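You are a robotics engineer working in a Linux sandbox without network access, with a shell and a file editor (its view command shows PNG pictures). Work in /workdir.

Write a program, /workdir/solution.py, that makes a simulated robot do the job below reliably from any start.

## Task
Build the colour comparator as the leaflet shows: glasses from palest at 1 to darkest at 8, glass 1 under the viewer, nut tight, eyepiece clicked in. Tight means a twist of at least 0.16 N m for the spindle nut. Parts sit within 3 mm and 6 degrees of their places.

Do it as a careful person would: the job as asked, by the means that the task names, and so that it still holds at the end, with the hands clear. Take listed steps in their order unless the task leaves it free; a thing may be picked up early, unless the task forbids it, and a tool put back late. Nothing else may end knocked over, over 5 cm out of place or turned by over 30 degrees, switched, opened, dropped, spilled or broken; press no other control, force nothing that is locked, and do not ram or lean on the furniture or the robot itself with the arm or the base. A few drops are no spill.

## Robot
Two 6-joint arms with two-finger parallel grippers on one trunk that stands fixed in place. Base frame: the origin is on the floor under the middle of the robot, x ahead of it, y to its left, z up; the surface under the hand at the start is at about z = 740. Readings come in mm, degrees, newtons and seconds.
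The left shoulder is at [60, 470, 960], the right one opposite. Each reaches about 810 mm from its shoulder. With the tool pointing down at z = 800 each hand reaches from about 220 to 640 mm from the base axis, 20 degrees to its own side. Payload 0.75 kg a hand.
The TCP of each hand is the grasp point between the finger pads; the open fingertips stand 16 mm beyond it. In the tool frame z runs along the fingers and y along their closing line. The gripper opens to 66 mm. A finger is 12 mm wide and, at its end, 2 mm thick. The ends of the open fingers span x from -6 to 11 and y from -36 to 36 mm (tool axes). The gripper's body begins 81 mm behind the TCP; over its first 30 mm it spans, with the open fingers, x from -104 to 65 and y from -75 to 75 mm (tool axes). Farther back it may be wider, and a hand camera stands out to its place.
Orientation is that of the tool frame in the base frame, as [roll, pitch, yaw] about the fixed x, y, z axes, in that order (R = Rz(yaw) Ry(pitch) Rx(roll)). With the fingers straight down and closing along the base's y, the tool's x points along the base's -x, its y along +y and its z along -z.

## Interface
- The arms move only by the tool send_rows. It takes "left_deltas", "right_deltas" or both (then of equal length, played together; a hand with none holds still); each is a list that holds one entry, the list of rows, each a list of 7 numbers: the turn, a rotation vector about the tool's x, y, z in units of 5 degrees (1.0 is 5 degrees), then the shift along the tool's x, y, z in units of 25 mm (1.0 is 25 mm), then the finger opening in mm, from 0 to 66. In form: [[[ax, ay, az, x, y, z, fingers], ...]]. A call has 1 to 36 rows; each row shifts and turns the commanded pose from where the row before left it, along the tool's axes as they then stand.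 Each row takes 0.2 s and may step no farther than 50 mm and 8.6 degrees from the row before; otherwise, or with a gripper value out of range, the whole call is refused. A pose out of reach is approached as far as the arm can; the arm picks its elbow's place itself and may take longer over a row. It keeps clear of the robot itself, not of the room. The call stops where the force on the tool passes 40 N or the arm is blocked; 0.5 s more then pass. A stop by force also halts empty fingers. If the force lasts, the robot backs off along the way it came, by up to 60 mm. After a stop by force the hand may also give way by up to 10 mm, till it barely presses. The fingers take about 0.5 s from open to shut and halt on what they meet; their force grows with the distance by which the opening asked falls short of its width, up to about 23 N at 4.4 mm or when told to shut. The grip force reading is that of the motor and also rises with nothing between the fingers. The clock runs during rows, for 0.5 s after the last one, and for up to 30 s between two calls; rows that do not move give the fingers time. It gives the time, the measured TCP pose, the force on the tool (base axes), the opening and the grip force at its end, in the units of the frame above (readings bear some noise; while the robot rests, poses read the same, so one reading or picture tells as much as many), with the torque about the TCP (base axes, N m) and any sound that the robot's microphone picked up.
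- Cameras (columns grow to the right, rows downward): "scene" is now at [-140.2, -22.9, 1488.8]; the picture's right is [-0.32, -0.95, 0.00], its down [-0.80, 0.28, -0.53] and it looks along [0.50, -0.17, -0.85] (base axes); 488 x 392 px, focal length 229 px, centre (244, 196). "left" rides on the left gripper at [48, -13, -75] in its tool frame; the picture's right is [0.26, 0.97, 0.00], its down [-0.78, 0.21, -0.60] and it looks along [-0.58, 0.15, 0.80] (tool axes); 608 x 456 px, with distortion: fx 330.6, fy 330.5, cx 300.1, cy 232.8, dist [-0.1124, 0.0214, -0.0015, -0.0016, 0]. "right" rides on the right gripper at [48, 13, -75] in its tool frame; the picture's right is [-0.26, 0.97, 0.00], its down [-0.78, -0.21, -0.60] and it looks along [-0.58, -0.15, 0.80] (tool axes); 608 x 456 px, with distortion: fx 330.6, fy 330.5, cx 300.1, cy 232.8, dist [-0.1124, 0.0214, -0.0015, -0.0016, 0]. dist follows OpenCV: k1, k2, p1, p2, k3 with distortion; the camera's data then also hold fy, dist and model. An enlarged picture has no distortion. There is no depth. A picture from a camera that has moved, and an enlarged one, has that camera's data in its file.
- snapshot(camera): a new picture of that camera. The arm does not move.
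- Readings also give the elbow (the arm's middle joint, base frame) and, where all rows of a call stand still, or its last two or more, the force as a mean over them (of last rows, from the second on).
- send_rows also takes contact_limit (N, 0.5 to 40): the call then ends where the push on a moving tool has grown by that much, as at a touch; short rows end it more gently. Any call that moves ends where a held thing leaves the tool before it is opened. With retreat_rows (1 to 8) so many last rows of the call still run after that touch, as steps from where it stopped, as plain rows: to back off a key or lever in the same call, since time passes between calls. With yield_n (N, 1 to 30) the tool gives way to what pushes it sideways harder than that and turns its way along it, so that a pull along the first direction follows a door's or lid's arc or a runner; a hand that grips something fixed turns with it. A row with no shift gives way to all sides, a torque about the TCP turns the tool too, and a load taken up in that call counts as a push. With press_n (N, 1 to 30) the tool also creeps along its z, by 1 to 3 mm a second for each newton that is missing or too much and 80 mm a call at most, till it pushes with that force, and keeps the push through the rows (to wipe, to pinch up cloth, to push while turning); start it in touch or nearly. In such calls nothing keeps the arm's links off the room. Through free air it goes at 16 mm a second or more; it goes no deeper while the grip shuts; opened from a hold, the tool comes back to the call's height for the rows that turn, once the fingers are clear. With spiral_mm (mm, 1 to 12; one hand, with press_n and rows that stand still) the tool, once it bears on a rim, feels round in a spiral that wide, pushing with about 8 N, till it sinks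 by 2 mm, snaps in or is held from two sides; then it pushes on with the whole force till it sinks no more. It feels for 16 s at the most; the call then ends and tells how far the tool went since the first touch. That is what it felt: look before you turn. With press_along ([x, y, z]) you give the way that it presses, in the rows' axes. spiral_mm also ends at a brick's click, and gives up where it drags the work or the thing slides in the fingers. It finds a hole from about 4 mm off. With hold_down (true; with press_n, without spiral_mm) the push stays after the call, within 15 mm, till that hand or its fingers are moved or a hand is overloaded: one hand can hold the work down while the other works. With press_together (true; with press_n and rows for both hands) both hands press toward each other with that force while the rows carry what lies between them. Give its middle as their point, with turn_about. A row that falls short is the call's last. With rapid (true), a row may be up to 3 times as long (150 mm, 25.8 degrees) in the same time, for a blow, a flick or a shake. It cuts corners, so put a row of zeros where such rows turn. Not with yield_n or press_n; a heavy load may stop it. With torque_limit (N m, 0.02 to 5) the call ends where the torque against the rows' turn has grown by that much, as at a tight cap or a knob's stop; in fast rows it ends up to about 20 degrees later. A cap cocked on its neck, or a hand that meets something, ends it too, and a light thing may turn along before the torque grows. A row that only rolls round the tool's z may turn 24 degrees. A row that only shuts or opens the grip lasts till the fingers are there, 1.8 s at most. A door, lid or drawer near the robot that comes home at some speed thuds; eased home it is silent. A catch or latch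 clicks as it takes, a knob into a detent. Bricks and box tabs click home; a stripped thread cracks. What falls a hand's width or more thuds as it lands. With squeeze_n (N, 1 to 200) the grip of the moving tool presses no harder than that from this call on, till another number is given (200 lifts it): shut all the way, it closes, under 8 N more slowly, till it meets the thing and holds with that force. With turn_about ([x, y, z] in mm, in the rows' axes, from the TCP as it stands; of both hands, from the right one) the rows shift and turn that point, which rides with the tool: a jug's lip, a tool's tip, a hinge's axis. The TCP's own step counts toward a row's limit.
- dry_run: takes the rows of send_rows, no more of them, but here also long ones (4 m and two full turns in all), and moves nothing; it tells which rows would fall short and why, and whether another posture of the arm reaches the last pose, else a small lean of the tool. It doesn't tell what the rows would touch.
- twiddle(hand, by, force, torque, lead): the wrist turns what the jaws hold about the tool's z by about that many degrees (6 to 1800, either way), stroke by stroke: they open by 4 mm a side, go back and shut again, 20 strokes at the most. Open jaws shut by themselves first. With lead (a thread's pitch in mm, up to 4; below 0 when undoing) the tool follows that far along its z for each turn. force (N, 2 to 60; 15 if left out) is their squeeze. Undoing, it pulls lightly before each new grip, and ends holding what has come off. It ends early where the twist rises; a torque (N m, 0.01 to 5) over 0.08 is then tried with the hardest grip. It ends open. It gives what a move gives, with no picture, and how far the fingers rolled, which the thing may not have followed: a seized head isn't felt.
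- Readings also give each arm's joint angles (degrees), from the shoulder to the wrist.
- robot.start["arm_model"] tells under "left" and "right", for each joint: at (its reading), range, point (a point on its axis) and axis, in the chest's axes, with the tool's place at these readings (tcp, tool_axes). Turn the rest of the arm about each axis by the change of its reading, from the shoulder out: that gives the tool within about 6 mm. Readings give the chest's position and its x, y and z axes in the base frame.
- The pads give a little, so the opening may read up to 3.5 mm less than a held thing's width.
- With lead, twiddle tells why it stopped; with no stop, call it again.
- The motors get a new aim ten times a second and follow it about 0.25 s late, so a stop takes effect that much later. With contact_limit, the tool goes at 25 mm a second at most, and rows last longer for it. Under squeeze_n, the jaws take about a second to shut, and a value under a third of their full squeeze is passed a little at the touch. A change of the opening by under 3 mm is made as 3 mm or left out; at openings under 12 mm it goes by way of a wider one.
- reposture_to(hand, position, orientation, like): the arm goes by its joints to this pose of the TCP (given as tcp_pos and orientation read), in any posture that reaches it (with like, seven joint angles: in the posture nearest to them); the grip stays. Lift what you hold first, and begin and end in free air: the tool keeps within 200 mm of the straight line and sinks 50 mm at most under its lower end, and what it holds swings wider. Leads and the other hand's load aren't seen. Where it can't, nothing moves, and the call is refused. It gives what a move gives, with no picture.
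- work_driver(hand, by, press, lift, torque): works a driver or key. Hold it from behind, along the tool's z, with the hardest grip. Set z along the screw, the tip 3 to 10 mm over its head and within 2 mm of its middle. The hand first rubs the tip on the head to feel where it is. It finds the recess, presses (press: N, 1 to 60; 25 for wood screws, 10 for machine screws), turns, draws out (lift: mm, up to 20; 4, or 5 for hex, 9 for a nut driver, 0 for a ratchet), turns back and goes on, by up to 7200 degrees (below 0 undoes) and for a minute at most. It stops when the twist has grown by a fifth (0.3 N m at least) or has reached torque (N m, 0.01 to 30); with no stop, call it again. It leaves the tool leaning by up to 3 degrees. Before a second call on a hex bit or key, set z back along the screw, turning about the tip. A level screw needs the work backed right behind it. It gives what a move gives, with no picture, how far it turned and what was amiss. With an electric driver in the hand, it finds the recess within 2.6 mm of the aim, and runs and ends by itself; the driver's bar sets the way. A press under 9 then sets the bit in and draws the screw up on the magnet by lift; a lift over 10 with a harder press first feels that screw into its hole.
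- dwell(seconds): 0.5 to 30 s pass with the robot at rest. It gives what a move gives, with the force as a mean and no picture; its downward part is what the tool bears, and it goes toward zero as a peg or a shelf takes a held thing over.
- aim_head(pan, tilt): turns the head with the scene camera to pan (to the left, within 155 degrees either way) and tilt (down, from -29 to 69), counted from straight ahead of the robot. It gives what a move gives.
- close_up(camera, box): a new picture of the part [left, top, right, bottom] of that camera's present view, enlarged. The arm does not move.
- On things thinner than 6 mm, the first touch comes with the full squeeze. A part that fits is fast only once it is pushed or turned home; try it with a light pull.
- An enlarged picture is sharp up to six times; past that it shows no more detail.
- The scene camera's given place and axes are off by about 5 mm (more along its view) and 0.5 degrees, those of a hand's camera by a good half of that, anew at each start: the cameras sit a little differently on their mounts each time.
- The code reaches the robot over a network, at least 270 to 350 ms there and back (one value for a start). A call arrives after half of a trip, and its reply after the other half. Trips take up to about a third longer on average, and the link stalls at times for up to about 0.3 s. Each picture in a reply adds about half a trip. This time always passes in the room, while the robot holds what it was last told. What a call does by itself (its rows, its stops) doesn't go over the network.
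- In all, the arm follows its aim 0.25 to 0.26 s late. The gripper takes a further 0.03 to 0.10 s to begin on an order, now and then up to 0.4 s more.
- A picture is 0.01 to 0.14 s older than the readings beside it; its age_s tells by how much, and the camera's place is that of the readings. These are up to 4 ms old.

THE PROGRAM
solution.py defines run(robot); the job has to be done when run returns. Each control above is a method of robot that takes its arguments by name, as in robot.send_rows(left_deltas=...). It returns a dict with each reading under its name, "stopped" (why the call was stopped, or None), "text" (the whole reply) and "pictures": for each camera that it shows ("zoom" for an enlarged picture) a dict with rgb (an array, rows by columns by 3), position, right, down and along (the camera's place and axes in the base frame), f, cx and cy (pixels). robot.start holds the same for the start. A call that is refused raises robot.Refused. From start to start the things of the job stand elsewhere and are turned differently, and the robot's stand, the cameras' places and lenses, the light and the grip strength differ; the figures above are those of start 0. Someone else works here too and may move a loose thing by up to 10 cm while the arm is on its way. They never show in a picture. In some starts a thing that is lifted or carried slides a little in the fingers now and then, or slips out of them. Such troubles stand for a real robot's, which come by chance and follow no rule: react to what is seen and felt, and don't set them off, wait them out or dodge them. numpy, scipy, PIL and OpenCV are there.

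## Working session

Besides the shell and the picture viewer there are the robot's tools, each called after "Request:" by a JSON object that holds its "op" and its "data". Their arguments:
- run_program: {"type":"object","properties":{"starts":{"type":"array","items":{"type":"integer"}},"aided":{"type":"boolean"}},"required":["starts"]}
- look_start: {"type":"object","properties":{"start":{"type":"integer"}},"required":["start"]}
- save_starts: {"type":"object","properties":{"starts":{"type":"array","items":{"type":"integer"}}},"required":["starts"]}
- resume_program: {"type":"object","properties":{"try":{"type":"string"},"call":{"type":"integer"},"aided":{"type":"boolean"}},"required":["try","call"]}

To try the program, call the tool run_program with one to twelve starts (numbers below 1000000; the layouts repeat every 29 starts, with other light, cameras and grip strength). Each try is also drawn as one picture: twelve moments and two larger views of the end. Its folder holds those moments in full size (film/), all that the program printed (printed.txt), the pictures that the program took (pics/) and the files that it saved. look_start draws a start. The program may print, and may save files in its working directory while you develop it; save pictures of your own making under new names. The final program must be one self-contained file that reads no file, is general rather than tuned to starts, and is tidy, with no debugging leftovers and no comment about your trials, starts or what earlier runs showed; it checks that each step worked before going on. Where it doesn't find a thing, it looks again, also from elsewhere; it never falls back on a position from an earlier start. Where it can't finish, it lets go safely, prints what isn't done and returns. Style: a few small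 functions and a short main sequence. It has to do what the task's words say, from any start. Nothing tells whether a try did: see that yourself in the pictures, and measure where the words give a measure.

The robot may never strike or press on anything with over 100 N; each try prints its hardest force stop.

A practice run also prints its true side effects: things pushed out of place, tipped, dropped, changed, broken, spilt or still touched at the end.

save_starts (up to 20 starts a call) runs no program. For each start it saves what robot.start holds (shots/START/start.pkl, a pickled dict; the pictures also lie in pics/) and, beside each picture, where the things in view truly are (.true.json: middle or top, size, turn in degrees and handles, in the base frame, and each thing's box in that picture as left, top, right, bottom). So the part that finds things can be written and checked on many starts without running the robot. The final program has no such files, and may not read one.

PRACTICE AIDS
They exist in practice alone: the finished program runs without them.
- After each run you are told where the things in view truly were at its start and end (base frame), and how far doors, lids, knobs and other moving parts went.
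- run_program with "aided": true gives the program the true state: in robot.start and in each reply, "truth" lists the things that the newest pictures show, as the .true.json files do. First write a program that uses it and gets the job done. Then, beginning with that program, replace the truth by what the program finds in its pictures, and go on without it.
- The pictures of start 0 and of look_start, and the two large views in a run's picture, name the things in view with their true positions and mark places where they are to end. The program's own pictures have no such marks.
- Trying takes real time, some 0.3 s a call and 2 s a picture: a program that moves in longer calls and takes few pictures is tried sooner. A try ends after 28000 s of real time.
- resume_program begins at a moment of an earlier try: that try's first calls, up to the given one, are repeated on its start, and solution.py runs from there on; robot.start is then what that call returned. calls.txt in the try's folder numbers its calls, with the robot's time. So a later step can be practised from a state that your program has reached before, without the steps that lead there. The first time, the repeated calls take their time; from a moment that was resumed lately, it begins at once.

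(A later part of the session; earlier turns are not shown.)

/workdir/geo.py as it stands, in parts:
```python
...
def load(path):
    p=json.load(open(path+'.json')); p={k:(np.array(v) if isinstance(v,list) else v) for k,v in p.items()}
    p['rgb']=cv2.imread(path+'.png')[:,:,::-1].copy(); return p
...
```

View /workdir/tmp/m.png

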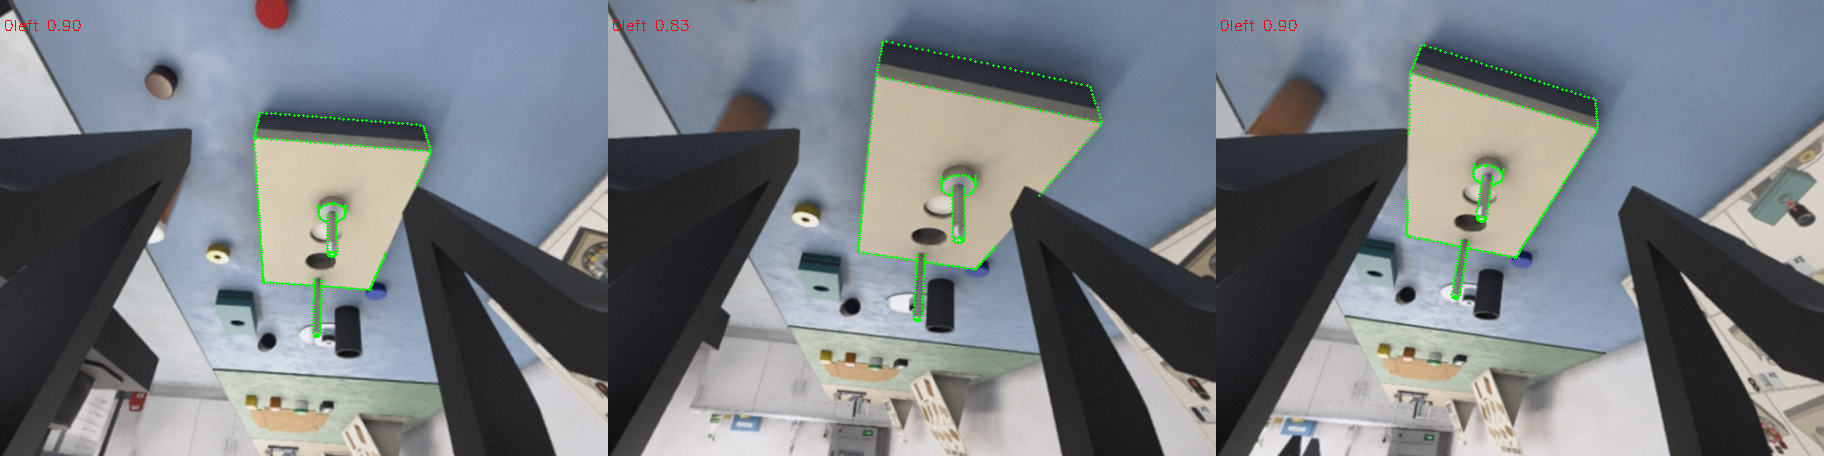

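```bash
cd /workdir; ls; cat src/*.py
```

```text
__pycache__
an_c.py
an_j.py
an_j2.py
an_j3.py
an_s.py
dev.py
g_base.py
g_parts.py
geo.py
montage.py
pics
runs
shots
solution.py
src
start0
tmp
vis.py
"""Builds the colour comparator with two soft arms, guided by model fits in the cameras' pictures."""
import itertools

import cv2
import numpy as np
from numpy.linalg import norm
from scipy.optimize import linear_sum_assignment
from scipy.spatial import ConvexHull
from scipy.spatial.transform import Rotation


# ---------------------------------------------------------------- poses and shapes

def pose(turn=np.eye(3), shift=(0, 0, 0)):
    matrix = np.eye(4)
    matrix[:3, :3], matrix[:3, 3] = turn, shift
    return matrix


def at(x=0, y=0, z=0, yaw=0):
    return pose(turn_by([0, 0, yaw]), [x, y, z])


def inverse(T):
    return pose(T[:3, :3].T, -T[:3, :3].T @ T[:3, 3])


def apply(T, points):
    return np.asarray(points, float) @ T[:3, :3].T + T[:3, 3]


def turn_by(degrees):
    return cv2.Rodrigues(np.radians(np.asarray(degrees, float)))[0]


def turn_of(R):
    return Rotation.from_matrix(R[:3, :3]).as_rotvec(degrees=True)


def nudged(T, step):
    """T shifted by step[:3] and turned about its own origin by step[3:], both in outer axes."""
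    return pose(turn_by(step[3:]) @ T[:3, :3], T[:3, 3] + step[:3])


def gap(goal, T):
    """The step with which nudged() takes T to goal."""
    return np.r_[goal[:3, 3] - T[:3, 3], turn_of(goal[:3, :3] @ T[:3, :3].T)]


def yaw_of(T):
    return np.degrees(np.arctan2(T[1, 0], T[0, 0]))


def tilt_of(T):
    return np.degrees(np.arccos(np.clip(T[2, 2], -1, 1)))


def wrap(degrees):
    return (degrees + 180) % 360 - 180


def unit(vectors):
    return vectors / (norm(vectors, axis=-1, keepdims=True) + 1e-12)


class Solid:
    """A convex body, given by its corners."""

    def __init__(self, corners):
        self.corners = np.array(corners, float)
        self.faces = np.unique(ConvexHull(self.corners).equations.round(4), axis=0)
        self.middle = self.corners.mean(0)
        self.radius = norm(self.corners - self.middle, axis=1).max()

    def clearance(self, points):
        return (points @ self.faces[:, :3].T + self.faces[:, 3]).max(1)

    def hides(self, points, eye, margin):
        """Which of the points the body, grown by the margin, hides from the eye."""
        start = points @ self.faces[:, :3].T + self.faces[:, 3] - margin
        slope = (eye - points) @ self.faces[:, :3].T
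        cut = -start / np.where(np.abs(slope) < 1e-9, 1e-9, slope)
        enter = np.where(slope < 0, cut, 0).max(1)
        leave = np.where(slope < 0, 1, cut).min(1)
        return np.maximum(enter, 0) < np.minimum(leave, 1)


class Shape:
    """The edges by which a part is seen and the solids which it fills; z is its axis."""

    def __init__(self):
        self.points, self.ways, self.inward = np.zeros((3, 0, 3))
        self.rounds, self.solids = [], []

    def add(self, points, ways, inward=None):
        self.points = np.vstack([self.points, points])
        self.ways = np.vstack([self.ways, ways])
        self.inward = np.vstack([self.inward, 0 * points if inward is None else inward])
        return self

    def ring(self, r, z, x=0, y=0, sunk=False):
        """A circular edge; of one sunk in a hole only the half far from the eye is used."""
        a = np.linspace(0, 2 * np.pi, int(16 + 1.6 * r), endpoint=False)
        out = np.c_[np.cos(a), np.sin(a), 0 * a]
        return self.add(out * r + [x, y, z], np.cross([0, 0, 1], out), -out if sunk else None)

    def line(self, a, b):
        return self.add(*line_samples(np.array(a, float), np.array(b, float)))

    def drum(self, r, z0, z1, x=0, y=0, rims=(0, 1), sides=True):
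        """An upright cylinder."""
        a = np.linspace(0, 2 * np.pi, 24, endpoint=False)
        self.solids.append(Solid([[x + r * np.cos(t), y + r * np.sin(t), z] for t in a for z in (z0, z1)]))
        for rim in rims:
            self.ring(r, (z0, z1)[rim], x, y)
        if sides:
            self.rounds.append((r, z0, z1, x, y))
        return self

    def block(self, x, y, z, edges=True):
        corners = np.array(list(itertools.product(x, y, z)), float)
        self.solids.append(Solid(corners))
        for a, b in itertools.combinations(corners, 2):
            if edges and np.count_nonzero(a - b) == 1:
                self.line(a, b)
        return self

    def outline(self, eye):
        """Points and directions of the edges that show to an eye, all in the part's frame."""
        points, ways = [self.points], [self.ways]
        for r, z0, z1, x, y in self.rounds:
            bearing = np.arctan2(eye[1] - y, eye[0] - x)
            spread = np.arccos(min(1, r / np.hypot(eye[0] - x, eye[1] - y)))
            for a in (bearing - spread, bearing + spread) if spread > 0.3 else ():
                foot = np.array([x + r * np.cos(a), y + r * np.sin(a), z0])
                more = line_samples(foot, foot + [0, 0, z1 - z0])
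                points.append(more[0]), ways.append(more[1])
        points, ways = np.vstack(points), np.vstack(ways)
        hidden = np.any([solid.hides(points, eye, -0.3) for solid in self.solids], axis=0)
        sunk = np.flatnonzero(self.inward.any(1))
        hidden[sunk] = np.sum(self.inward[sunk] * (eye - points[sunk]), axis=1) < 0
        return points[~hidden], ways[~hidden]


def line_samples(a, b):
    count = int(3 + norm(b - a) / 4)
    share = (np.arange(count)[:, None] + 0.5) / count
    return a + share * (b - a), np.tile(unit(b - a), (count, 1))


# ---------------------------------------------------------------- fitting shapes to pictures

def camera_pose(picture):
    axes = np.array([picture["right"], picture["down"], picture["along"]]).T
    return pose(Rotation.from_matrix(axes).as_matrix(), picture["position"])


class View:
    """An undistorted picture, the pose of its camera and the bodies that may hide things in it."""

    def __init__(self, picture, camera, screens=()):
        self.rgb, self.f = picture["rgb"], picture["f"]
        self.centre = np.array([picture["cx"], picture["cy"]]) - 0.5
        self.size = np.array(self.rgb.shape[1::-1])
        self.camera, self.screens = camera, list(screens)
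        self.tone = cv2.GaussianBlur(np.sqrt(self.rgb.astype(np.float32) + 4), (0, 0), 0.8)
        self.fields = {}

    def pixels(self, points):
        local = apply(inverse(self.camera), points)
        return self.f * local[..., :2] / np.maximum(local[..., 2:], 1) + self.centre

    def on_plane(self, pixels, z):
        rays = np.c_[(np.atleast_2d(pixels) - self.centre) / self.f, np.ones(len(np.atleast_2d(pixels)))]
        rays, eye = rays @ self.camera[:3, :3].T, self.camera[:3, 3]
        return eye + rays * (z - eye[2]) / rays[:, 2:]

    def scale(self, T):
        """Pixels to the millimetre at that place."""
        return self.f / max(20, apply(inverse(self.camera), T[:3, 3])[2])

    def shows(self, points):
        pixels = self.pixels(points)
        seen = np.all((pixels > 3) & (pixels < self.size - 4), axis=1)
        for solid, T in self.screens:
            back = inverse(T)
            if seen.any():
                seen[seen] = ~solid.hides(apply(back, points[seen]), apply(back, self.camera[:3, 3]), 0.7)
        return seen

    def outline(self, shape, T):
        """The part's edge points that should show: their places, pixels and normals in the picture."""
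        points, ways = shape.outline(apply(inverse(T), self.camera[:3, 3]))
        points, ways = apply(T, points), ways @ T[:3, :3].T
        seen = self.shows(points)
        points, ways = points[seen], ways[seen]
        pixels = self.pixels(points)
        along = unit(self.pixels(points + 0.01 * ways) - pixels)
        return points, pixels, along[:, ::-1] * [1, -1]

    def field(self, shrink):
        """Each pixel's edge direction as a doubled angle, of length 1 at any clear edge."""
        if shrink not in self.fields:
            small = cv2.resize(self.tone, None, fx=1 / shrink, fy=1 / shrink, interpolation=cv2.INTER_AREA)
            dx, dy = (cv2.Sobel(small, -1, i, 1 - i) / 8 for i in (1, 0))
            xx, yy, xy = (cv2.GaussianBlur((a * b).sum(2), (0, 0), 0.8) for a, b in ((dx, dx), (dy, dy), (dx, dy)))
            self.fields[shrink] = np.dstack([xx - yy, 2 * xy]) / (xx + yy + 0.06)[..., None]
        return self.fields[shrink]

    def search(self, shape, starts, reach, step, keep=3):
        """The poses, shifted level by up to reach from one of the starts, whose outlines match best."""
        line = np.arange(-(reach // step), reach // step + 1) * step
        shifts = np.array([(x, y, 0) for x in line for y in line if np.hypot(x, y) <= reach + 1e-6])
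        shrink = max(1, round(step * self.scale(starts[0]) / 1.5))
        field, found = self.field(shrink), []
        for T in starts:
            points, _, normals = self.outline(shape, T)
            if len(points) < 12:
                continue
            some = np.linspace(0, len(points) - 1, min(len(points), 130)).astype(int)
            doubled = np.c_[normals[some, 0] ** 2 - normals[some, 1] ** 2, 2 * normals[some].prod(1)]
            spots = ((self.pixels(points[some] + shifts[:, None]) + 0.5) / shrink - 0.5).astype(np.float32)
            scores = np.einsum("knc,nc->k", cv2.remap(field, spots, None, cv2.INTER_LINEAR), doubled) / len(some)
            for _ in range(keep):
                best = scores.argmax()
                found.append((scores[best], at(*shifts[best]) @ T))
                scores[norm(shifts - shifts[best], axis=1) < 2.1 * step] = -1
        return [T for _, T in sorted(found, key=lambda item: -item[0])[:keep]]

    def edges(self, pixels, normals, reach):
        """How far along each normal the likeliest edge lies, and whether there is one."""
        steps = np.arange(-reach - 2, reach + 2.01, 0.5)
        spots = pixels[:, None] + steps[:, None] * normals[:, None]
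        aside = normals[:, None, ::-1] * [1, -1]
        profile = sum(cv2.remap(self.tone, (spots + k * aside).astype(np.float32), None, cv2.INTER_CUBIC,
                                borderMode=cv2.BORDER_REPLICATE) for k in (-1.5, 0, 1.5)) / 3
        slope = norm(profile[:, 2:] - profile[:, :-2], axis=2)
        before, here, after = slope[:, :-2], slope[:, 1:-1], slope[:, 2:]
        steps = steps[2:-2]
        peaks = (here >= before) & (here > after) & (here > 0.09) & (here > 0.12 * here.max(1, keepdims=True))
        worth = peaks * np.sqrt(here) * np.exp(-0.5 * (steps / (0.6 * reach)) ** 2)
        best = np.arange(len(pixels)), worth.argmax(1)
        bend = np.minimum(before[best] - 2 * here[best] + after[best], -1e-6)
        return steps[best[1]] + 0.25 * (before[best] - after[best]) / bend, worth.max(1) > 0

    def refine(self, shape, T, expected, spread, reach):
        """Pulls the outline onto the picture's edges; spread is the covariance about the expected pose.

        Gives the pose, the share of the outline that lies on edges, and the picture's information matrix."""
        stiffness, scale = np.linalg.inv(spread), self.scale(T)
        finest = max(1.5, 0.3 * scale)
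        share, information = 0, np.zeros((6, 6))
        for span in np.geomspace(max(reach * scale, finest), finest, 5).tolist() + [finest]:
            points, pixels, normals = self.outline(shape, T)
            if len(points) < 12:
                return T, 0, np.zeros((6, 6))
            offsets, found = self.edges(pixels, normals, span)
            pull = np.stack([np.sum((self.pixels(points + 0.01 * axis) - pixels) * normals, 1) * 100
                             for axis in np.eye(3)], 1)
            J = np.c_[pull, np.radians(np.cross(points - T[:3, 3], pull))]
            step, drift = np.zeros(6), gap(expected, T)
            for _ in range(5):
                weights = found / (1 + ((offsets - J @ step) / (0.3 * span)) ** 2) / (0.5 * span + 0.5) ** 2
                information = (J.T * weights) @ J
                step = np.linalg.solve(information + stiffness, (J.T * weights) @ offsets + stiffness @ drift)
            T, share = nudged(T, step), np.mean(found & (np.abs(offsets - J @ step) < 0.55 * finest))
        return T, share, information

    def fit(self, shape, expected, spread, reach, step, starts=None):
        """Searches round the expected pose and refines; gives what refine() gives for the best match."""
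        tries = [self.refine(shape, T, expected, spread, 1.5 * step)
                 for T in self.search(shape, starts or [expected], reach, step)]
        return max(tries, key=lambda found: found[1], default=(expected, 0, np.zeros((6, 6))))

    def colour(self, points):
        """The median colour at those of the points that show, or None."""
        pixels = self.pixels(points[self.shows(points)]).round().astype(int)
        return np.median(self.rgb[pixels[:, 1], pixels[:, 0]], axis=0) if len(pixels) > 3 else None
```

```bash
cd /workdir; cat dev.py; cat vis.py; cat an_c.py; cat an_s.py; cat solution.py
```

```text
"""development helpers (not part of the final program)"""
import numpy as np, pickle, time, os
from scipy.spatial.transform import Rotation as Rot
np.set_printoptions(precision=2,suppress=True,linewidth=160)
J=[0,1,3,4,5,6]
def rv(v): return Rot.from_rotvec(v).as_matrix()
def lg(R): return Rot.from_matrix(R).as_rotvec()
def mk(R,p):
    T=np.eye(4); T[:3,:3]=R; T[:3,3]=p; return T
def inv(T): return mk(T[:3,:3].T,-T[:3,:3].T@T[:3,3])
def pose(r,h): return mk(Rot.from_euler('xyz',r[h+'_orientation'],degrees=True).as_matrix(), r[h+'_tcp_pos'])
def joints(r,h): return np.array(r[h+'_joint angles'])[J]
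def Rz(d): return rv([0,0,np.radians(d)])
def Ry(d): return rv([0,np.radians(d),0])
def Rx(d): return rv([np.radians(d),0,0])
DOWN=np.diag([-1.,1,-1])
class Kin:
    def __init__(s,start,h):
        m=start['arm_model'][h]; c=np.array([0,0,960.])
        s.q0=np.array(m['at'])[J]; s.p=np.array(m['point'])[J]+c; a=np.array(m['axis'])[J]; s.a=a/np.linalg.norm(a,axis=1)[:,None]
        s.T0=mk(Rot.from_matrix(np.array(m['tool_axes']).T).as_matrix(),np.array(m['tcp'])+c); s.rng=np.array(m['range'])[J]
    def fk(s,q,jac=False):
        T=np.eye(4); A=[];P=[]
        for a,p,d in zip(s.a,s.p,np.radians(q-s.q0)):
            A.append(T[:3,:3]@a); P.append(T[:3,:3]@p+T[:3,3])
            R=rv(a*d); T=T@mk(R,p-R@p)
        T=T@s.T0
        if not jac: return T
        A=np.array(A);P=np.array(P)
        return T,np.vstack([np.cross(A,T[:3,3]-P).T,A.T])*np.pi/180
    def ik(s,T,q):
        q=np.array(q,float)
        for i in range(60):
            C,Jm=s.fk(q,True)
            e=np.r_[T[:3,3]-C[:3,3],lg(T[:3,:3]@C[:3,:3].T)]
            W=np.r_[1,1,1,200,200,200.]
            if np.abs(e*W).max()<1e-3: break
            A=Jm*W[:,None]; d=np.linalg.solve(A.T@A+1e-3*np.eye(6),A.T@(e*W))
            q+=d*min(1,20/np.abs(d).max())
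        return q
class Log:
    """wraps the robot, records every call"""
    def __init__(s,robot):
        s._r=robot; s.start=robot.start; s.Refused=robot.Refused; s.calls=[]; s.last=robot.start; s.note=None
    def __getattr__(s,n):
        def f(**k):
            r=getattr(s._r,n)(**k)
            rr=dict(r); 
            s.calls.append(dict(name=n,args=k,reply=rr,note=s.note,state={a:b for a,b in s.last.items() if a!='pictures'}))
            if 'clock' in r: s.last=r
            return r
        return f
    def save(s,n='log.pkl'):
        pickle.dump(dict(start=s.start,calls=s.calls),open(n,'wb'))
class Arm:
    def __init__(s,robot,h):
        s.r=robot; s.h=h; s.k=Kin(robot.start,h); s.cmd=pose(robot.start,h); s.w=66
    @property
    def T(s): return pose(s.r.last,s.h)
    @property
    def q(s): return joints(s.r.last,s.h)
    def rows(s,Ts,step=40,turn=8):
        rows=[]; C=s.cmd.copy()
        for T in Ts:
            D=inv(C)@T; w=lg(D[:3,:3]); n=int(max(1,np.ceil(np.linalg.norm(D[:3,3])/step),np.ceil(np.degrees(np.linalg.norm(w))/turn)))
            A=C.copy()
            for i in range(1,n+1):
                N=A@mk(rv(w*i/n),D[:3,3]*i/n); E=inv(C)@N
                rows.append([*map(float,np.degrees(lg(E[:3,:3]))/5),*map(float,E[:3,3]/25),float(s.w)]); C=N
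        return rows,C
    def go(s,*Ts,step=40,turn=8,**k):
        rows,C=s.rows(Ts,step,turn)
        for i in range(0,len(rows),36):
            r=s.r.send_rows(**{s.h+'_deltas':[rows[i:i+36]]},**k)
            if r['stopped']: print('STOPPED',r['stopped']); break
        s.cmd=C; s.r.calls[-1]['cmd']=C.copy(); s.r.calls[-1]['hand']=s.h
        return r
    def grip(s,w,**k):
        s.w=w; return s.go(s.cmd,**k)
def down(x,y,z,yaw=0,pitch=0): return mk(Rz(yaw)@Ry(pitch)@DOWN,[x,y,z])
def undist_box(pic,P,half):
    """box around base-frame point P in a hand/scene picture dict"""
    u=proj(pic,np.array([P]))[0]; d=(np.array(P)-pic['position'])@pic['along']; r=half*pic['f']/d
    H,W=(456,608) if 'dist' in pic else (392,488)
    rx,ry=r*W/H,r
    cx=np.clip(u[0],rx,W-rx); cy=np.clip(u[1],ry,H-ry)
    return [int(max(0,cx-rx)),int(max(0,cy-ry)),int(min(W,cx+rx)),int(min(H,cy+ry))]
def proj(pic,P):
    X=(np.asarray(P)-pic['position'])@np.array([pic['right'],pic['down'],pic['along']]).T
    x,y=X[...,0]/X[...,2],X[...,1]/X[...,2]
    if 'dist' in pic:
        k1,k2,p1,p2,k3=pic['dist']; r2=x*x+y*y; g=1+k1*r2+k2*r2*r2+k3*r2**3
        x,y=x*g+2*p1*x*y+p2*(r2+2*x*x),y*g+p1*(r2+2*y*y)+2*p2*x*y
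    return np.stack([pic['f']*x+pic['cx'],pic.get('fy',pic['f'])*y+pic['cy']],-1)
def qfit(k,r,h):
    """joint angles from both the rounded joint readings and the rounded pose"""
    q0=joints(r,h); T=pose(r,h); q=q0.copy()
    W=np.r_[[1/.1]*3,[1/np.radians(.05)]*3]
    for i in range(2):
        C,Jm=k.fk(q,True); e=np.r_[T[:3,3]-C[:3,3],lg(T[:3,:3]@C[:3,:3].T)]
        A=np.vstack([Jm*W[:,None],np.eye(6)/.03]); q=q+np.linalg.lstsq(A,np.r_[e*W,(q0-q)/.03],rcond=None)[0]
    return q
"""dev: load the src parts into one namespace + drawing helpers"""
import glob,pickle,sys,os
_ns=globals()
for _f in sorted(glob.glob('/workdir/src/*.py')): exec(compile(open(_f).read(),_f,'exec'),_ns)
np.set_printoptions(precision=2,suppress=True,linewidth=170)
def undist(p):
    if 'dist' not in p: return p
    K=np.array([[p['f'],0,p['cx']-.5],[0,p['fy'],p['cy']-.5],[0,0,1]]); K2=K.copy(); K2[1,1]=p['f']
    q=dict(p,rgb=cv2.undistort(p['rgb'],K,np.array(p['dist'],float),None,K2)); del q['dist']; return q
def overlay(view,items,img=None,scale=1,text=''):
    if img is None: img=cv2.resize(view.rgb[:,:,::-1],None,fx=scale,fy=scale,interpolation=cv2.INTER_CUBIC)
    for k,(shape,T) in enumerate(items):
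        _,px,_=view.outline(shape,T)
        for u in px: cv2.circle(img,tuple(int(round(v)) for v in (u+.5)*scale-.5),1,[(0,255,0),(255,0,255),(0,255,255)][k%3],-1)
    if text: cv2.putText(img,text,(3,30),0,.5,(0,0,255),1)
    return img
def grid(ims,cols,fn='/workdir/tmp/m.png',scale=1):
    h=max(i.shape[0] for i in ims); w=max(i.shape[1] for i in ims); rows=(len(ims)+cols-1)//cols
    M=np.zeros((rows*h,cols*w,3),np.uint8)
    for k,i in enumerate(ims): M[(k//cols)*h:(k//cols)*h+i.shape[0],(k%cols)*w:(k%cols)*w+i.shape[1]]=i
    if scale!=1: M=cv2.resize(M,None,fx=scale,fy=scale,interpolation=cv2.INTER_AREA)
    cv2.imwrite(fn,M)
def readpose(r,h): return pose(Rotation.from_euler('xyz',r[h+'_orientation'],degrees=True).as_matrix(), r[h+'_tcp_pos'])
from vis import *
import time
base=Shape().block((-105,105),(-66,66),(0,34)).drum(12,34,44,-40,rims=(1,)).drum(4,44,87,-40,rims=()).ring(3,88,-40).drum(4,34,102.5,88,rims=()).ring(2.5,104,88).ring(15.6,33.3,2).ring(16.6,33.3,52)
def finger(sg,w=66): return Solid([[x,sg*(w/2+y),z] for z,xs,ys in ((17,(-7,7),(-1,3)),(-60,(-28,28),(-1,35))) for x in xs for y in ys])
out=[];ims=[]
for s in range(12):
    D=pickle.load(open(f'runs/008_start{s}/log.pkl','rb'))
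    b=[t for t in D['start']['truth'] if t['name']=='comparator base'][0]; B=at(*b['centre'][:2],740,b['yaw'])
    last={}
    for c in D['calls']:
        if c['name']!='snapshot' or c['args']['camera']=='scene': continue
        h=c['args']['camera']; p=undist(c['reply']['pictures'][h]); Tr=readpose(c['state'],h); Cr=camera_pose(p); M=inverse(Tr)@Cr
        t0=time.time()
        def attempt(Tt,wide):
            v=View(p,Tt@M,[(finger(1),Tt),(finger(-1),Tt)])
            E=Tt@pose(np.eye(3),[0,0,0])
            starts=[nudged(Tt,np.r_[0,0,0,a,b_,y])@inverse(Tt)@B for y in ((-8,-4,0,4,8) if wide else (0,)) for a,b_ in (((0,0),(3,3),(3,-3),(-3,3),(-3,-3)) if wide else ((0,0),))]
            T,sh,I=v.fit(base,B,np.diag([20,20,10,5,5,5.])**2,21 if wide else 12,3,starts)
            return v,T,sh
        v,T,sh=attempt(Tr@last[h] if h in last else Tr,h not in last)
        if sh<.6:
            v2,T2,sh2=attempt(Tr,True)
            if sh2>sh: v,T,sh=v2,T2,sh2
        Tt=B@inverse(T)@v.camera@inverse(M)
        if sh>.6: last[h]=inverse(Tr)@Tt
        out.append(dict(s=s,h=h,note=c['note'],Tr=Tr,Tt=Tt,q=np.array(c['state'][h+'_joint angles'])[[0,1,3,4,5,6]],share=sh,B=B,M=M,model=D['start']['arm_model']))
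        if s<2 or sh<.6: print(s,h[0],c['note'],'%.2f'%sh,Tr[:3,3],'base',gap(Tt,Tr),'tool',gap(inverse(Tr)@Tt,np.eye(4)),'%.1fs'%(time.time()-t0))
        if sh<.6 or len(ims)<3: ims.append(overlay(v,[(base,T)],text=f'{s}{h} {sh:.2f}'))
pickle.dump(out,open('tmp/calib.pkl','wb')); grid(ims[:9],3)
from geo import *
def mosaic(D,Z=5):
    cs=[c for c in D['calls'] if c['note']=='survey']; full=cs[0]['reply']['pictures']['scene']
    H,W=full['rgb'].shape[:2]; M=np.zeros((H*Z,W*Z,3),np.uint8)
    for c in cs[1:]:
        p=c['reply']['pictures']['zoom']; k=full['f']*Z/p['f']
        A=np.array([[k,0,full['cx']*Z-.5-k*(p['cx']-.5)],[0,k,full['cy']*Z-.5-k*(p['cy']-.5)]])
        cv2.warpAffine(p['rgb'],A,(W*Z,H*Z),M,cv2.INTER_LINEAR,cv2.BORDER_TRANSPARENT)
    return dict(full,rgb=M,f=full['f']*Z,cx=full['cx']*Z,cy=full['cy']*Z)
if __name__=='__main__':
    out=[]
    for s in (4,10,7):
        D=pickle.load(open(f'runs/008_start{s}/log.pkl','rb')); p=mosaic(D); print(p['f']/5)
        out.append(p['rgb'][640:1200,250:2165,::-1])
    cv2.imwrite('tmp/m.png',np.vstack(out))
    print([round(pickle.load(open(f'shots/{s}/start.pkl','rb'))['pictures']['scene']['f']) for s in range(20)])
    print([round(pickle.load(open(f'shots/{s}/start.pkl','rb'))['pictures']['left']['f']) for s in range(20)])
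import sys; sys.path.insert(0,'/workdir')
from dev import *
def run(robot):
    R=Log(robot); L=Arm(R,'left'); A=Arm(R,'right'); rng=np.random.default_rng(int(robot.start['left_tcp_pos'][0]*10))
    def both(TL,TR,extra=0):
        a,Ca=L.rows(TL); b,Cb=A.rows(TR); n=max(len(a),len(b))+extra; z=[0,0,0,0,0,0,66]
        R.send_rows(left_deltas=[a+[z]*(n-len(a))],right_deltas=[b+[z]*(n-len(b))]); L.cmd=Ca; A.cmd=Cb
    try:
        both([down(330,470,1000)],[down(330,-470,1000)])
        R.aim_head(pan=0,tilt=50)
        R.note='survey'
        r=R.snapshot(camera='scene')
        for t in (128,203):
            for l in (50,145,240,335):
                R.close_up(camera='scene',box=[l,t,l+98,t+78])
        base=[t for t in r['truth'] if t['name']=='comparator base'][0]; B=np.array(base['centre'])
        R.note='view'
        for a in (L,A):
            sh=np.array([60,470*(1 if a.h=='left' else -1),960]); n=0; poses=[]
            M=inv(pose(R.start,a.h))[:3,:3]@np.array(R.start['pictures'][a.h]['along'])
            for i in range(4000):
                T=down(rng.uniform(280,570),B[1]+rng.uniform(-250,250),rng.uniform(885,960),rng.uniform(-130,130),rng.uniform(-25,10)*(rng.random()<.6))
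                w=T[:3,3]-200*T[:3,2]
                if np.linalg.norm(w-sh)>590 or np.linalg.norm(w-sh)<300: continue
                d=B-(T@[48,0,-75,1])[:3]; dist=np.linalg.norm(d); c=T[:3,:3]@np.array([-.42,0,.907])
                if d@c/dist<np.cos(np.radians(17)) or dist>330: continue
                q=a.k.ik(T,a.k.ik(down(*T[:3,3]),a.q))
                if abs(q[5])>160 or abs(q[3])>80 or q[2]<20: continue
                poses.append((q[5],T))
                if len(poses)==7: break
            for _,T in sorted(poses,key=lambda t:t[0]):
                a.go(T,T); R.snapshot(camera=a.h)
            if poses:
                R.note='play'; q=a.k.ik(a.cmd,a.q)
                for sg in (1,-1):
                    a.go(a.k.fk(q+sg*np.array([1.5,-2,0,2,2,2])),a.k.fk(q),a.k.fk(q),step=8,turn=1); R.snapshot(camera=a.h)
                R.note='view'
            a.go(down(330,sh[1],1000))
    finally:
        R.save()
```

```bash
cd /workdir; cat > an_k.py <<'E'
from vis import *
D=pickle.load(open('tmp/calib.pkl','rb'))
for s in range(6):
  for h in ('left','right'):
    for d in D:
        if d['s']==s and d['h']==h and d['note']=='view':
            print(s,h[0],'%.2f'%d['share'],d['q'].round(0),d['Tr'][:3,3].round(0),'err',gap(d['Tt'],d['Tr']).round(1))
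E
python an_k.py
```

```text
0 l 0.90 [ 43.  42.  53.  15.  75. -58.] [449.  38. 926.] err [ 1.  -1.3 -5.3  2.7 -1.1 -3.4]
0 l 0.83 [ 46.  42.  61.  20.  60. -52.] [431.  -4. 891.] err [-0.  -2.1 -5.9  2.6 -1.4 -3.8]
0 l 0.90 [ 42.  42.  55.  18.  66. -48.] [472.  27. 922.] err [ 0.9 -2.6 -5.6  2.9 -1.2 -3.5]
0 l 0.88 [ 52.  32.  71.  12.  60. -33.] [376.   1. 928.] err [ 1.9 -1.8 -5.6  2.7 -1.5 -3.7]
0 l 0.94 [ 47.  35.  61.   5.  64. -12.] [452.  32. 948.] err [ 5.5 -1.9 -4.3  3.1 -0.8 -3.3]
0 l 0.80 [53. 46. 48.  3. 66. -7.] [430. -36. 916.] err [ 3.8 -1.9 -4.6  3.1 -1.4 -3. ]
0 l 0.81 [ 62.  29.  80. -10.  50.  25.] [345.  -4. 909.] err [ 5.4 -1.  -0.5  3.  -1.2 -3.2]
0 r 0.87 [ 27.  24.  84.  10.  69. -75.] [ 467. -225.  921.] err [-0.6 -3.7 -0.5 -2.3 -3.4  6.2]
0 r 0.83 [ 30.   0. 113.  14.  49. -35.] [ 389. -242.  953.] err [-4.4 -2.   0.1 -3.1 -4.   6.1]
0 r 0.67 [ 29.  30.  66.  -4.  91. -28.] [ 483. -249.  961.] err [ 6.9  4.5  2.  -1.7  0.2  6. ]
0 r 0.88 [ 34.  -2. 125.   6.  44. -22.] [ 340. -266.  903.] err [-4.9 -0.5  4.6 -2.7 -3.   6.8]
0 r 0.86 [45. 27. 70.  1. 87. 13.] [ 395. -135.  960.] err [-1.2  2.2  0.9 -1.1 -2.8  5.8]
0 r 0.96 [46. 35. 70.  0. 75. 59.] [ 412. -100.  897.] err [-2.2  4.7  0.8 -1.3 -3.3  6.4]
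0 r 0.90 [49. 28. 73. -0. 81. 78.] [ 376. -108.  941.] err [-0.9  5.7  1.4 -1.1 -3.2  6.3]
1 l 0.91 [ 38.  39.  62.   7.  75. -55.] [475. 114. 902.] err [ 1.3  1.  -2.5  2.1 -1.3 -3.4]
1 l 0.86 [ 46.  29.  74.   0.  78. -45.] [397. 118. 924.] err [ 2.3  1.4 -2.3  1.9 -1.1 -3.4]
1 l 0.92 [ 53.  37.  60.   2.  79. -26.] [378.  33. 934.] err [ 3.1  1.4 -3.1  1.7 -1.4 -3.2]
1 l 0.79 [ 47.  35.  63.   0.  83. -24.] [410.  94. 928.] err [ 2.7  0.6 -2.1  2.  -0.9 -3.3]
1 l 0.89 [ 50.  13. 107.  -0.  48.   0.] [333. 141. 895.] err [ 0.6  1.  -0.2  2.3 -1.  -3.7]
1 l 0.96 [58. 25. 81. -1. 73. 14.] [316.  69. 930.] err [ 2.9  0.5 -1.1  1.9 -1.1 -3.3]
1 l 0.95 [56. 41. 53. -1. 85. 30.] [362.  19. 928.] err [ 3.   1.4 -1.8  1.7 -1.  -3.1]
1 r 0.82 [ 48.  44.  49.   0.  87. -67.] [428. -56. 916.] err [-1.3 -1.2 -1.2  1.7  0.9 -2.1]
1 r 0.91 [ 42.  42.  50.  15.  80. -58.] [452. -51. 942.] err [-1.9 -1.2 -0.5  1.7  0.9 -2.2]
1 r 0.89 [ 41.  32.  74.  15.  57. -42.] [447. -71. 909.] err [-1.6 -1.3 -0.3  1.9  0.8 -2.5]
1 r 0.95 [59. 36. 60. -0. 77.  3.] [345.  -4. 934.] err [-3.7 -0.4 -0.3  1.9  1.1 -2.2]
1 r 0.71 [47. 26. 75.  0. 80.  4.] [ 386. -121.  948.] err [-4.3  4.8 -6.8  1.4 -0.7 -2.6]
1 r 0.71 [51. 39. 52.  0. 89. 20.] [397. -55. 956.] err [17.8 -5.  10.2  1.9  7.  -2.1]
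1 r 0.95 [ 60.  36.  66. -15.  62.  40.] [390.   4. 923.] err [-3.3  0.4 -1.8  2.3  0.9 -1.9]
2 l 0.95 [ 32.  50.  42.  12.  80. -56.] [545. 123. 906.] err [ 2.4  3.9  4.3 -1.7  2.1  1.4]
2 l 0.86 [ 45.  50.  45.  14.  70. -40.] [471.   2. 894.] err [ 1.8  4.1  3.3 -1.4  2.6  1.7]
2 l 0.83 [ 43.  38.  65.   5.  67. -23.] [455.  76. 900.] err [ 2.5  4.5  6.1 -1.   2.7  1.7]
2 l 0.86 [51. 29. 77. -3. 63. 16.] [398.  72. 913.] err [ 0.2  5.1  4.5 -1.1  2.7  2.2]
2 l 0.84 [58. 46. 47. -7. 69. 22.] [409. -39. 923.] err [ 0.   4.8  0.7 -1.2  2.6  1.9]
2 l 0.86 [54. 34. 66. -5. 70. 23.] [393.  35. 923.] err [-0.3  4.4  3.4 -1.   2.6  2. ]
2 l 0.82 [ 58.  29.  81. -10.  56.  33.] [366.  35. 899.] err [-0.6  6.7  6.3 -0.7  3.1  2.3]
2 r 0.83 [  20.   46.   52.   24.   87. -102.] [ 540. -208.  910.] err [ 3.3 -0.8  3.9  0.3 -0.4 -0.6]
2 r 0.75 [ 17.  41.  66.  23.  67. -75.] [ 567. -239.  874.] err [ 2.8 -3.9  4.2  0.3 -0.4 -0.6]
2 r 0.74 [ 44.  36.  56.   1.  83. -16.] [448. -95. 958.] err [ 3.3  4.6  4.  -1.1  0.1 -0.2]
2 r 0.68 [ 41.  36.  61.  -0.  83. -11.] [ 456. -130.  934.] err [ 1.2  1.5 -0.4  0.4 -0.4 -0.7]
2 r 0.87 [45. 35. 74. -1. 51.  1.] [463. -64. 884.] err [ 1.2 -3.2  2.1  0.2 -0.1 -0.3]
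2 r 0.97 [39. 44. 40. -0. 95. 41.] [ 492. -125.  961.] err [ 2.7 -1.2  2.3  0.4  0.2 -0.1]
2 r 0.76 [46. 50. 42. -0. 88. 72.] [456. -63. 900.] err [-0.2 -0.9  1.8  0.2  0.5 -0.5]
3 l 0.85 [ 26.  34.  75.  24.  61. -73.] [513. 172. 893.] err [ 4.2  2.7  5.3 -3.1  0.5  1.9]
3 l 0.74 [ 35.  40.  58.  16.  73. -64.] [494. 103. 916.] err [ 2.6  0.6  4.7 -3.1  1.4  1.1]
3 l 0.83 [ 32.  40.  64.  16.  64. -53.] [520. 129. 885.] err [ 3.4  2.3  4.9 -3.   1.1  1.3]
3 l 0.88 [ 36.  44.  49.  10.  78. -52.] [509. 103. 918.] err [ 1.1  0.6  2.3 -3.2  1.2  0.7]
3 l 0.92 [ 48.  40.  60.   7.  64. -22.] [439.  21. 905.] err [ 1.7  0.6  1.8 -2.7  1.8  1.1]
3 l 0.83 [ 61.  37.  70. -21.  60.  59.] [389.   7. 894.] err [-0.2  2.7 -2.7 -1.7  2.7  1. ]
3 l 0.89 [ 62.  42.  55. -13.  78.  70.] [357.  -6. 915.] err [-1.   2.  -2.1 -2.   2.7  0.3]
3 r 0.76 [ 32.  46.  46.   7.  87. -86.] [ 518. -148.  915.] err [ 0.5 -0.4 -3.3 -2.2 -0.9  3.1]
3 r 0.84 [ 34.  22.  85.   7.  63. -29.] [ 453. -179.  934.] err [ 1.4 -2.5 -4.8 -2.4 -0.1  3.5]
3 r 0.87 [52. 17. 96. -7. 49. 21.] [ 373. -104.  920.] err [ 2.8 -2.9 -3.7 -2.9 -0.3  3.2]
3 r 0.90 [54. 29. 67. -0. 84. 46.] [355. -72. 962.] err [ 3.1 -3.9 -2.8 -1.8  0.3  3. ]
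3 r 0.90 [57. 40. 54. -6. 82. 58.] [378. -22. 931.] err [ 2.9 -3.8 -2.3 -2.1  0.3  2.9]
3 r 0.84 [ 64.  40.  59. -13.  76.  66.] [339.  10. 909.] err [ 3.  -2.7 -2.8 -2.6 -0.2  2.6]
3 r 0.77 [ 62.  38.  59. -14.  84.  82.] [345. -23. 932.] err [ 2.3 -4.3 -3.5 -2.3 -0.1  3. ]
4 l 0.85 [ 44.  29.  70.  14.  66. -45.] [424.  60. 962.] err [ 1.   1.1 10.3 -1.9  1.7  1.2]
4 l 0.88 [ 38.  38.  70.  16.  52. -39.] [495.  74. 888.] err [ 0.4  2.2  9.  -1.9  1.1  1.6]
4 l 0.72 [44. 30. 73.  3. 57. -8.] [457.  71. 932.] err [ 1.8  3.4  9.9 -2.   2.3  1.3]
4 l 0.91 [51. 51. 41. -4. 68. 12.] [476. -14. 910.] err [ 0.1  0.9  7.4 -1.5  1.8  1.1]
4 l 0.66 [51. 35. 62. -7. 66. 20.] [440.  34. 941.] err [10.9  1.1  9.6 -1.3  4.7  0.8]
4 l 0.82 [ 65.  39.  62. -15.  64.  47.] [349. -36. 908.] err [-0.9 -0.9  9.3 -1.   2.7  1.9]
4 l 0.91 [ 64.  34.  77. -18.  57.  52.] [341.   2. 881.] err [-1.8  1.1  9.  -1.4  2.6  1.8]
4 r 0.90 [ 25.  51.  39.  22.  91. -94.] [ 542. -164.  916.] err [ 0.1  3.8  1.9  1.5 -1.3  5.1]
4 r 0.87 [ 31.  29.  77.   9.  73. -74.] [ 467. -197.  911.] err [ 0.8  3.4 -0.6  0.8  0.2  5. ]
4 r 0.91 [ 36.  26.  81.  16.  61. -48.] [ 453. -132.  930.] err [ 2.3  3.  -1.1  0.3 -1.   4.8]
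4 r 0.91 [43. 47. 39.  0. 94. 14.] [470. -91. 946.] err [ 3.8 -1.  -2.2  0.7  1.   5.4]
4 r 0.90 [40. 47. 41.  2. 93. 61.] [ 483. -106.  930.] err [ 2.8 -3.4 -1.9  0.9  0.8  5.4]
4 r 0.95 [ 59.  43.  53. -16.  78.  66.] [402. -14. 917.] err [ 3.4 -4.3 -0.9 -1.1  1.6  5. ]
4 r 0.89 [ 45.  49.  42.   0.  88. 144.] [457. -66. 908.] err [-2.2 -3.5 -2.1  0.3  0.7  5.3]
5 l 0.81 [ 42.  45.  42.  12.  78. -40.] [479.  32. 960.] err [ 2.3 -8.9 -0.4  0.6 -1.9 -0.5]
5 l 0.85 [ 42.  44.  56.  11.  64. -35.] [483.  42. 887.] err [ 1.9 -7.6  0.2  0.7 -2.1 -0.7]
5 l 0.90 [ 49.  44.  55.   8.  64. -25.] [440.  -1. 897.] err [ 1.8 -8.5  0.3  0.6 -2.  -0.7]
5 l 0.92 [ 51.  39.  58.   5.  66. -15.] [423.   1. 932.] err [ 2.2 -8.8  1.5  0.6 -1.9 -0.7]
5 l 0.91 [51. 39. 64.  3. 57. -8.] [430.   3. 903.] err [ 2.5 -7.8  2.3  0.5 -1.7 -0.8]
5 l 0.90 [48. 47. 46. -1. 68.  3.] [478.   2. 921.] err [ 3.  -7.   1.   0.7 -2.  -0.7]
5 l 0.89 [ 59.  30.  84. -11.  47.  27.] [361.  17. 882.] err [ 0.  -7.7  3.9  0.4 -1.6 -1.1]
5 r 0.97 [ 37.  38.  65.  -0.  77. -91.] [ 479. -156.  892.] err [-0.   6.6 -5.1 -3.3 -2.9 -2.5]
5 r 0.91 [ 24.  20.  96.  10.  59. -55.] [ 457. -257.  896.] err [ 0.1  5.8 -5.1 -3.5 -1.1 -1.6]
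5 r 0.93 [ 34.  28.  71.  -0.  81. -35.] [ 470. -198.  949.] err [ 3.1  5.6 -4.7 -3.3 -2.6 -2.8]
5 r 0.93 [ 40.  25.  87.  -0.  68. -12.] [ 414. -176.  898.] err [ 3.4  5.9 -3.8 -2.8 -2.6 -2. ]
5 r 0.91 [45. 16. 91. -3. 69. 24.] [ 381. -167.  950.] err [ 5.5  5.7 -1.3 -2.  -2.6 -2.4]
5 r 0.89 [ 55.  34.  64. -14.  77.  70.] [405. -63. 940.] err [ 4.2  5.1  0.5 -0.4 -3.8 -2.4]
5 r 0.84 [45. 44. 42. -1. 94. 72.] [451. -81. 954.] err [ 3.4  2.8 -4.2 -2.3 -3.3 -3.8]
```

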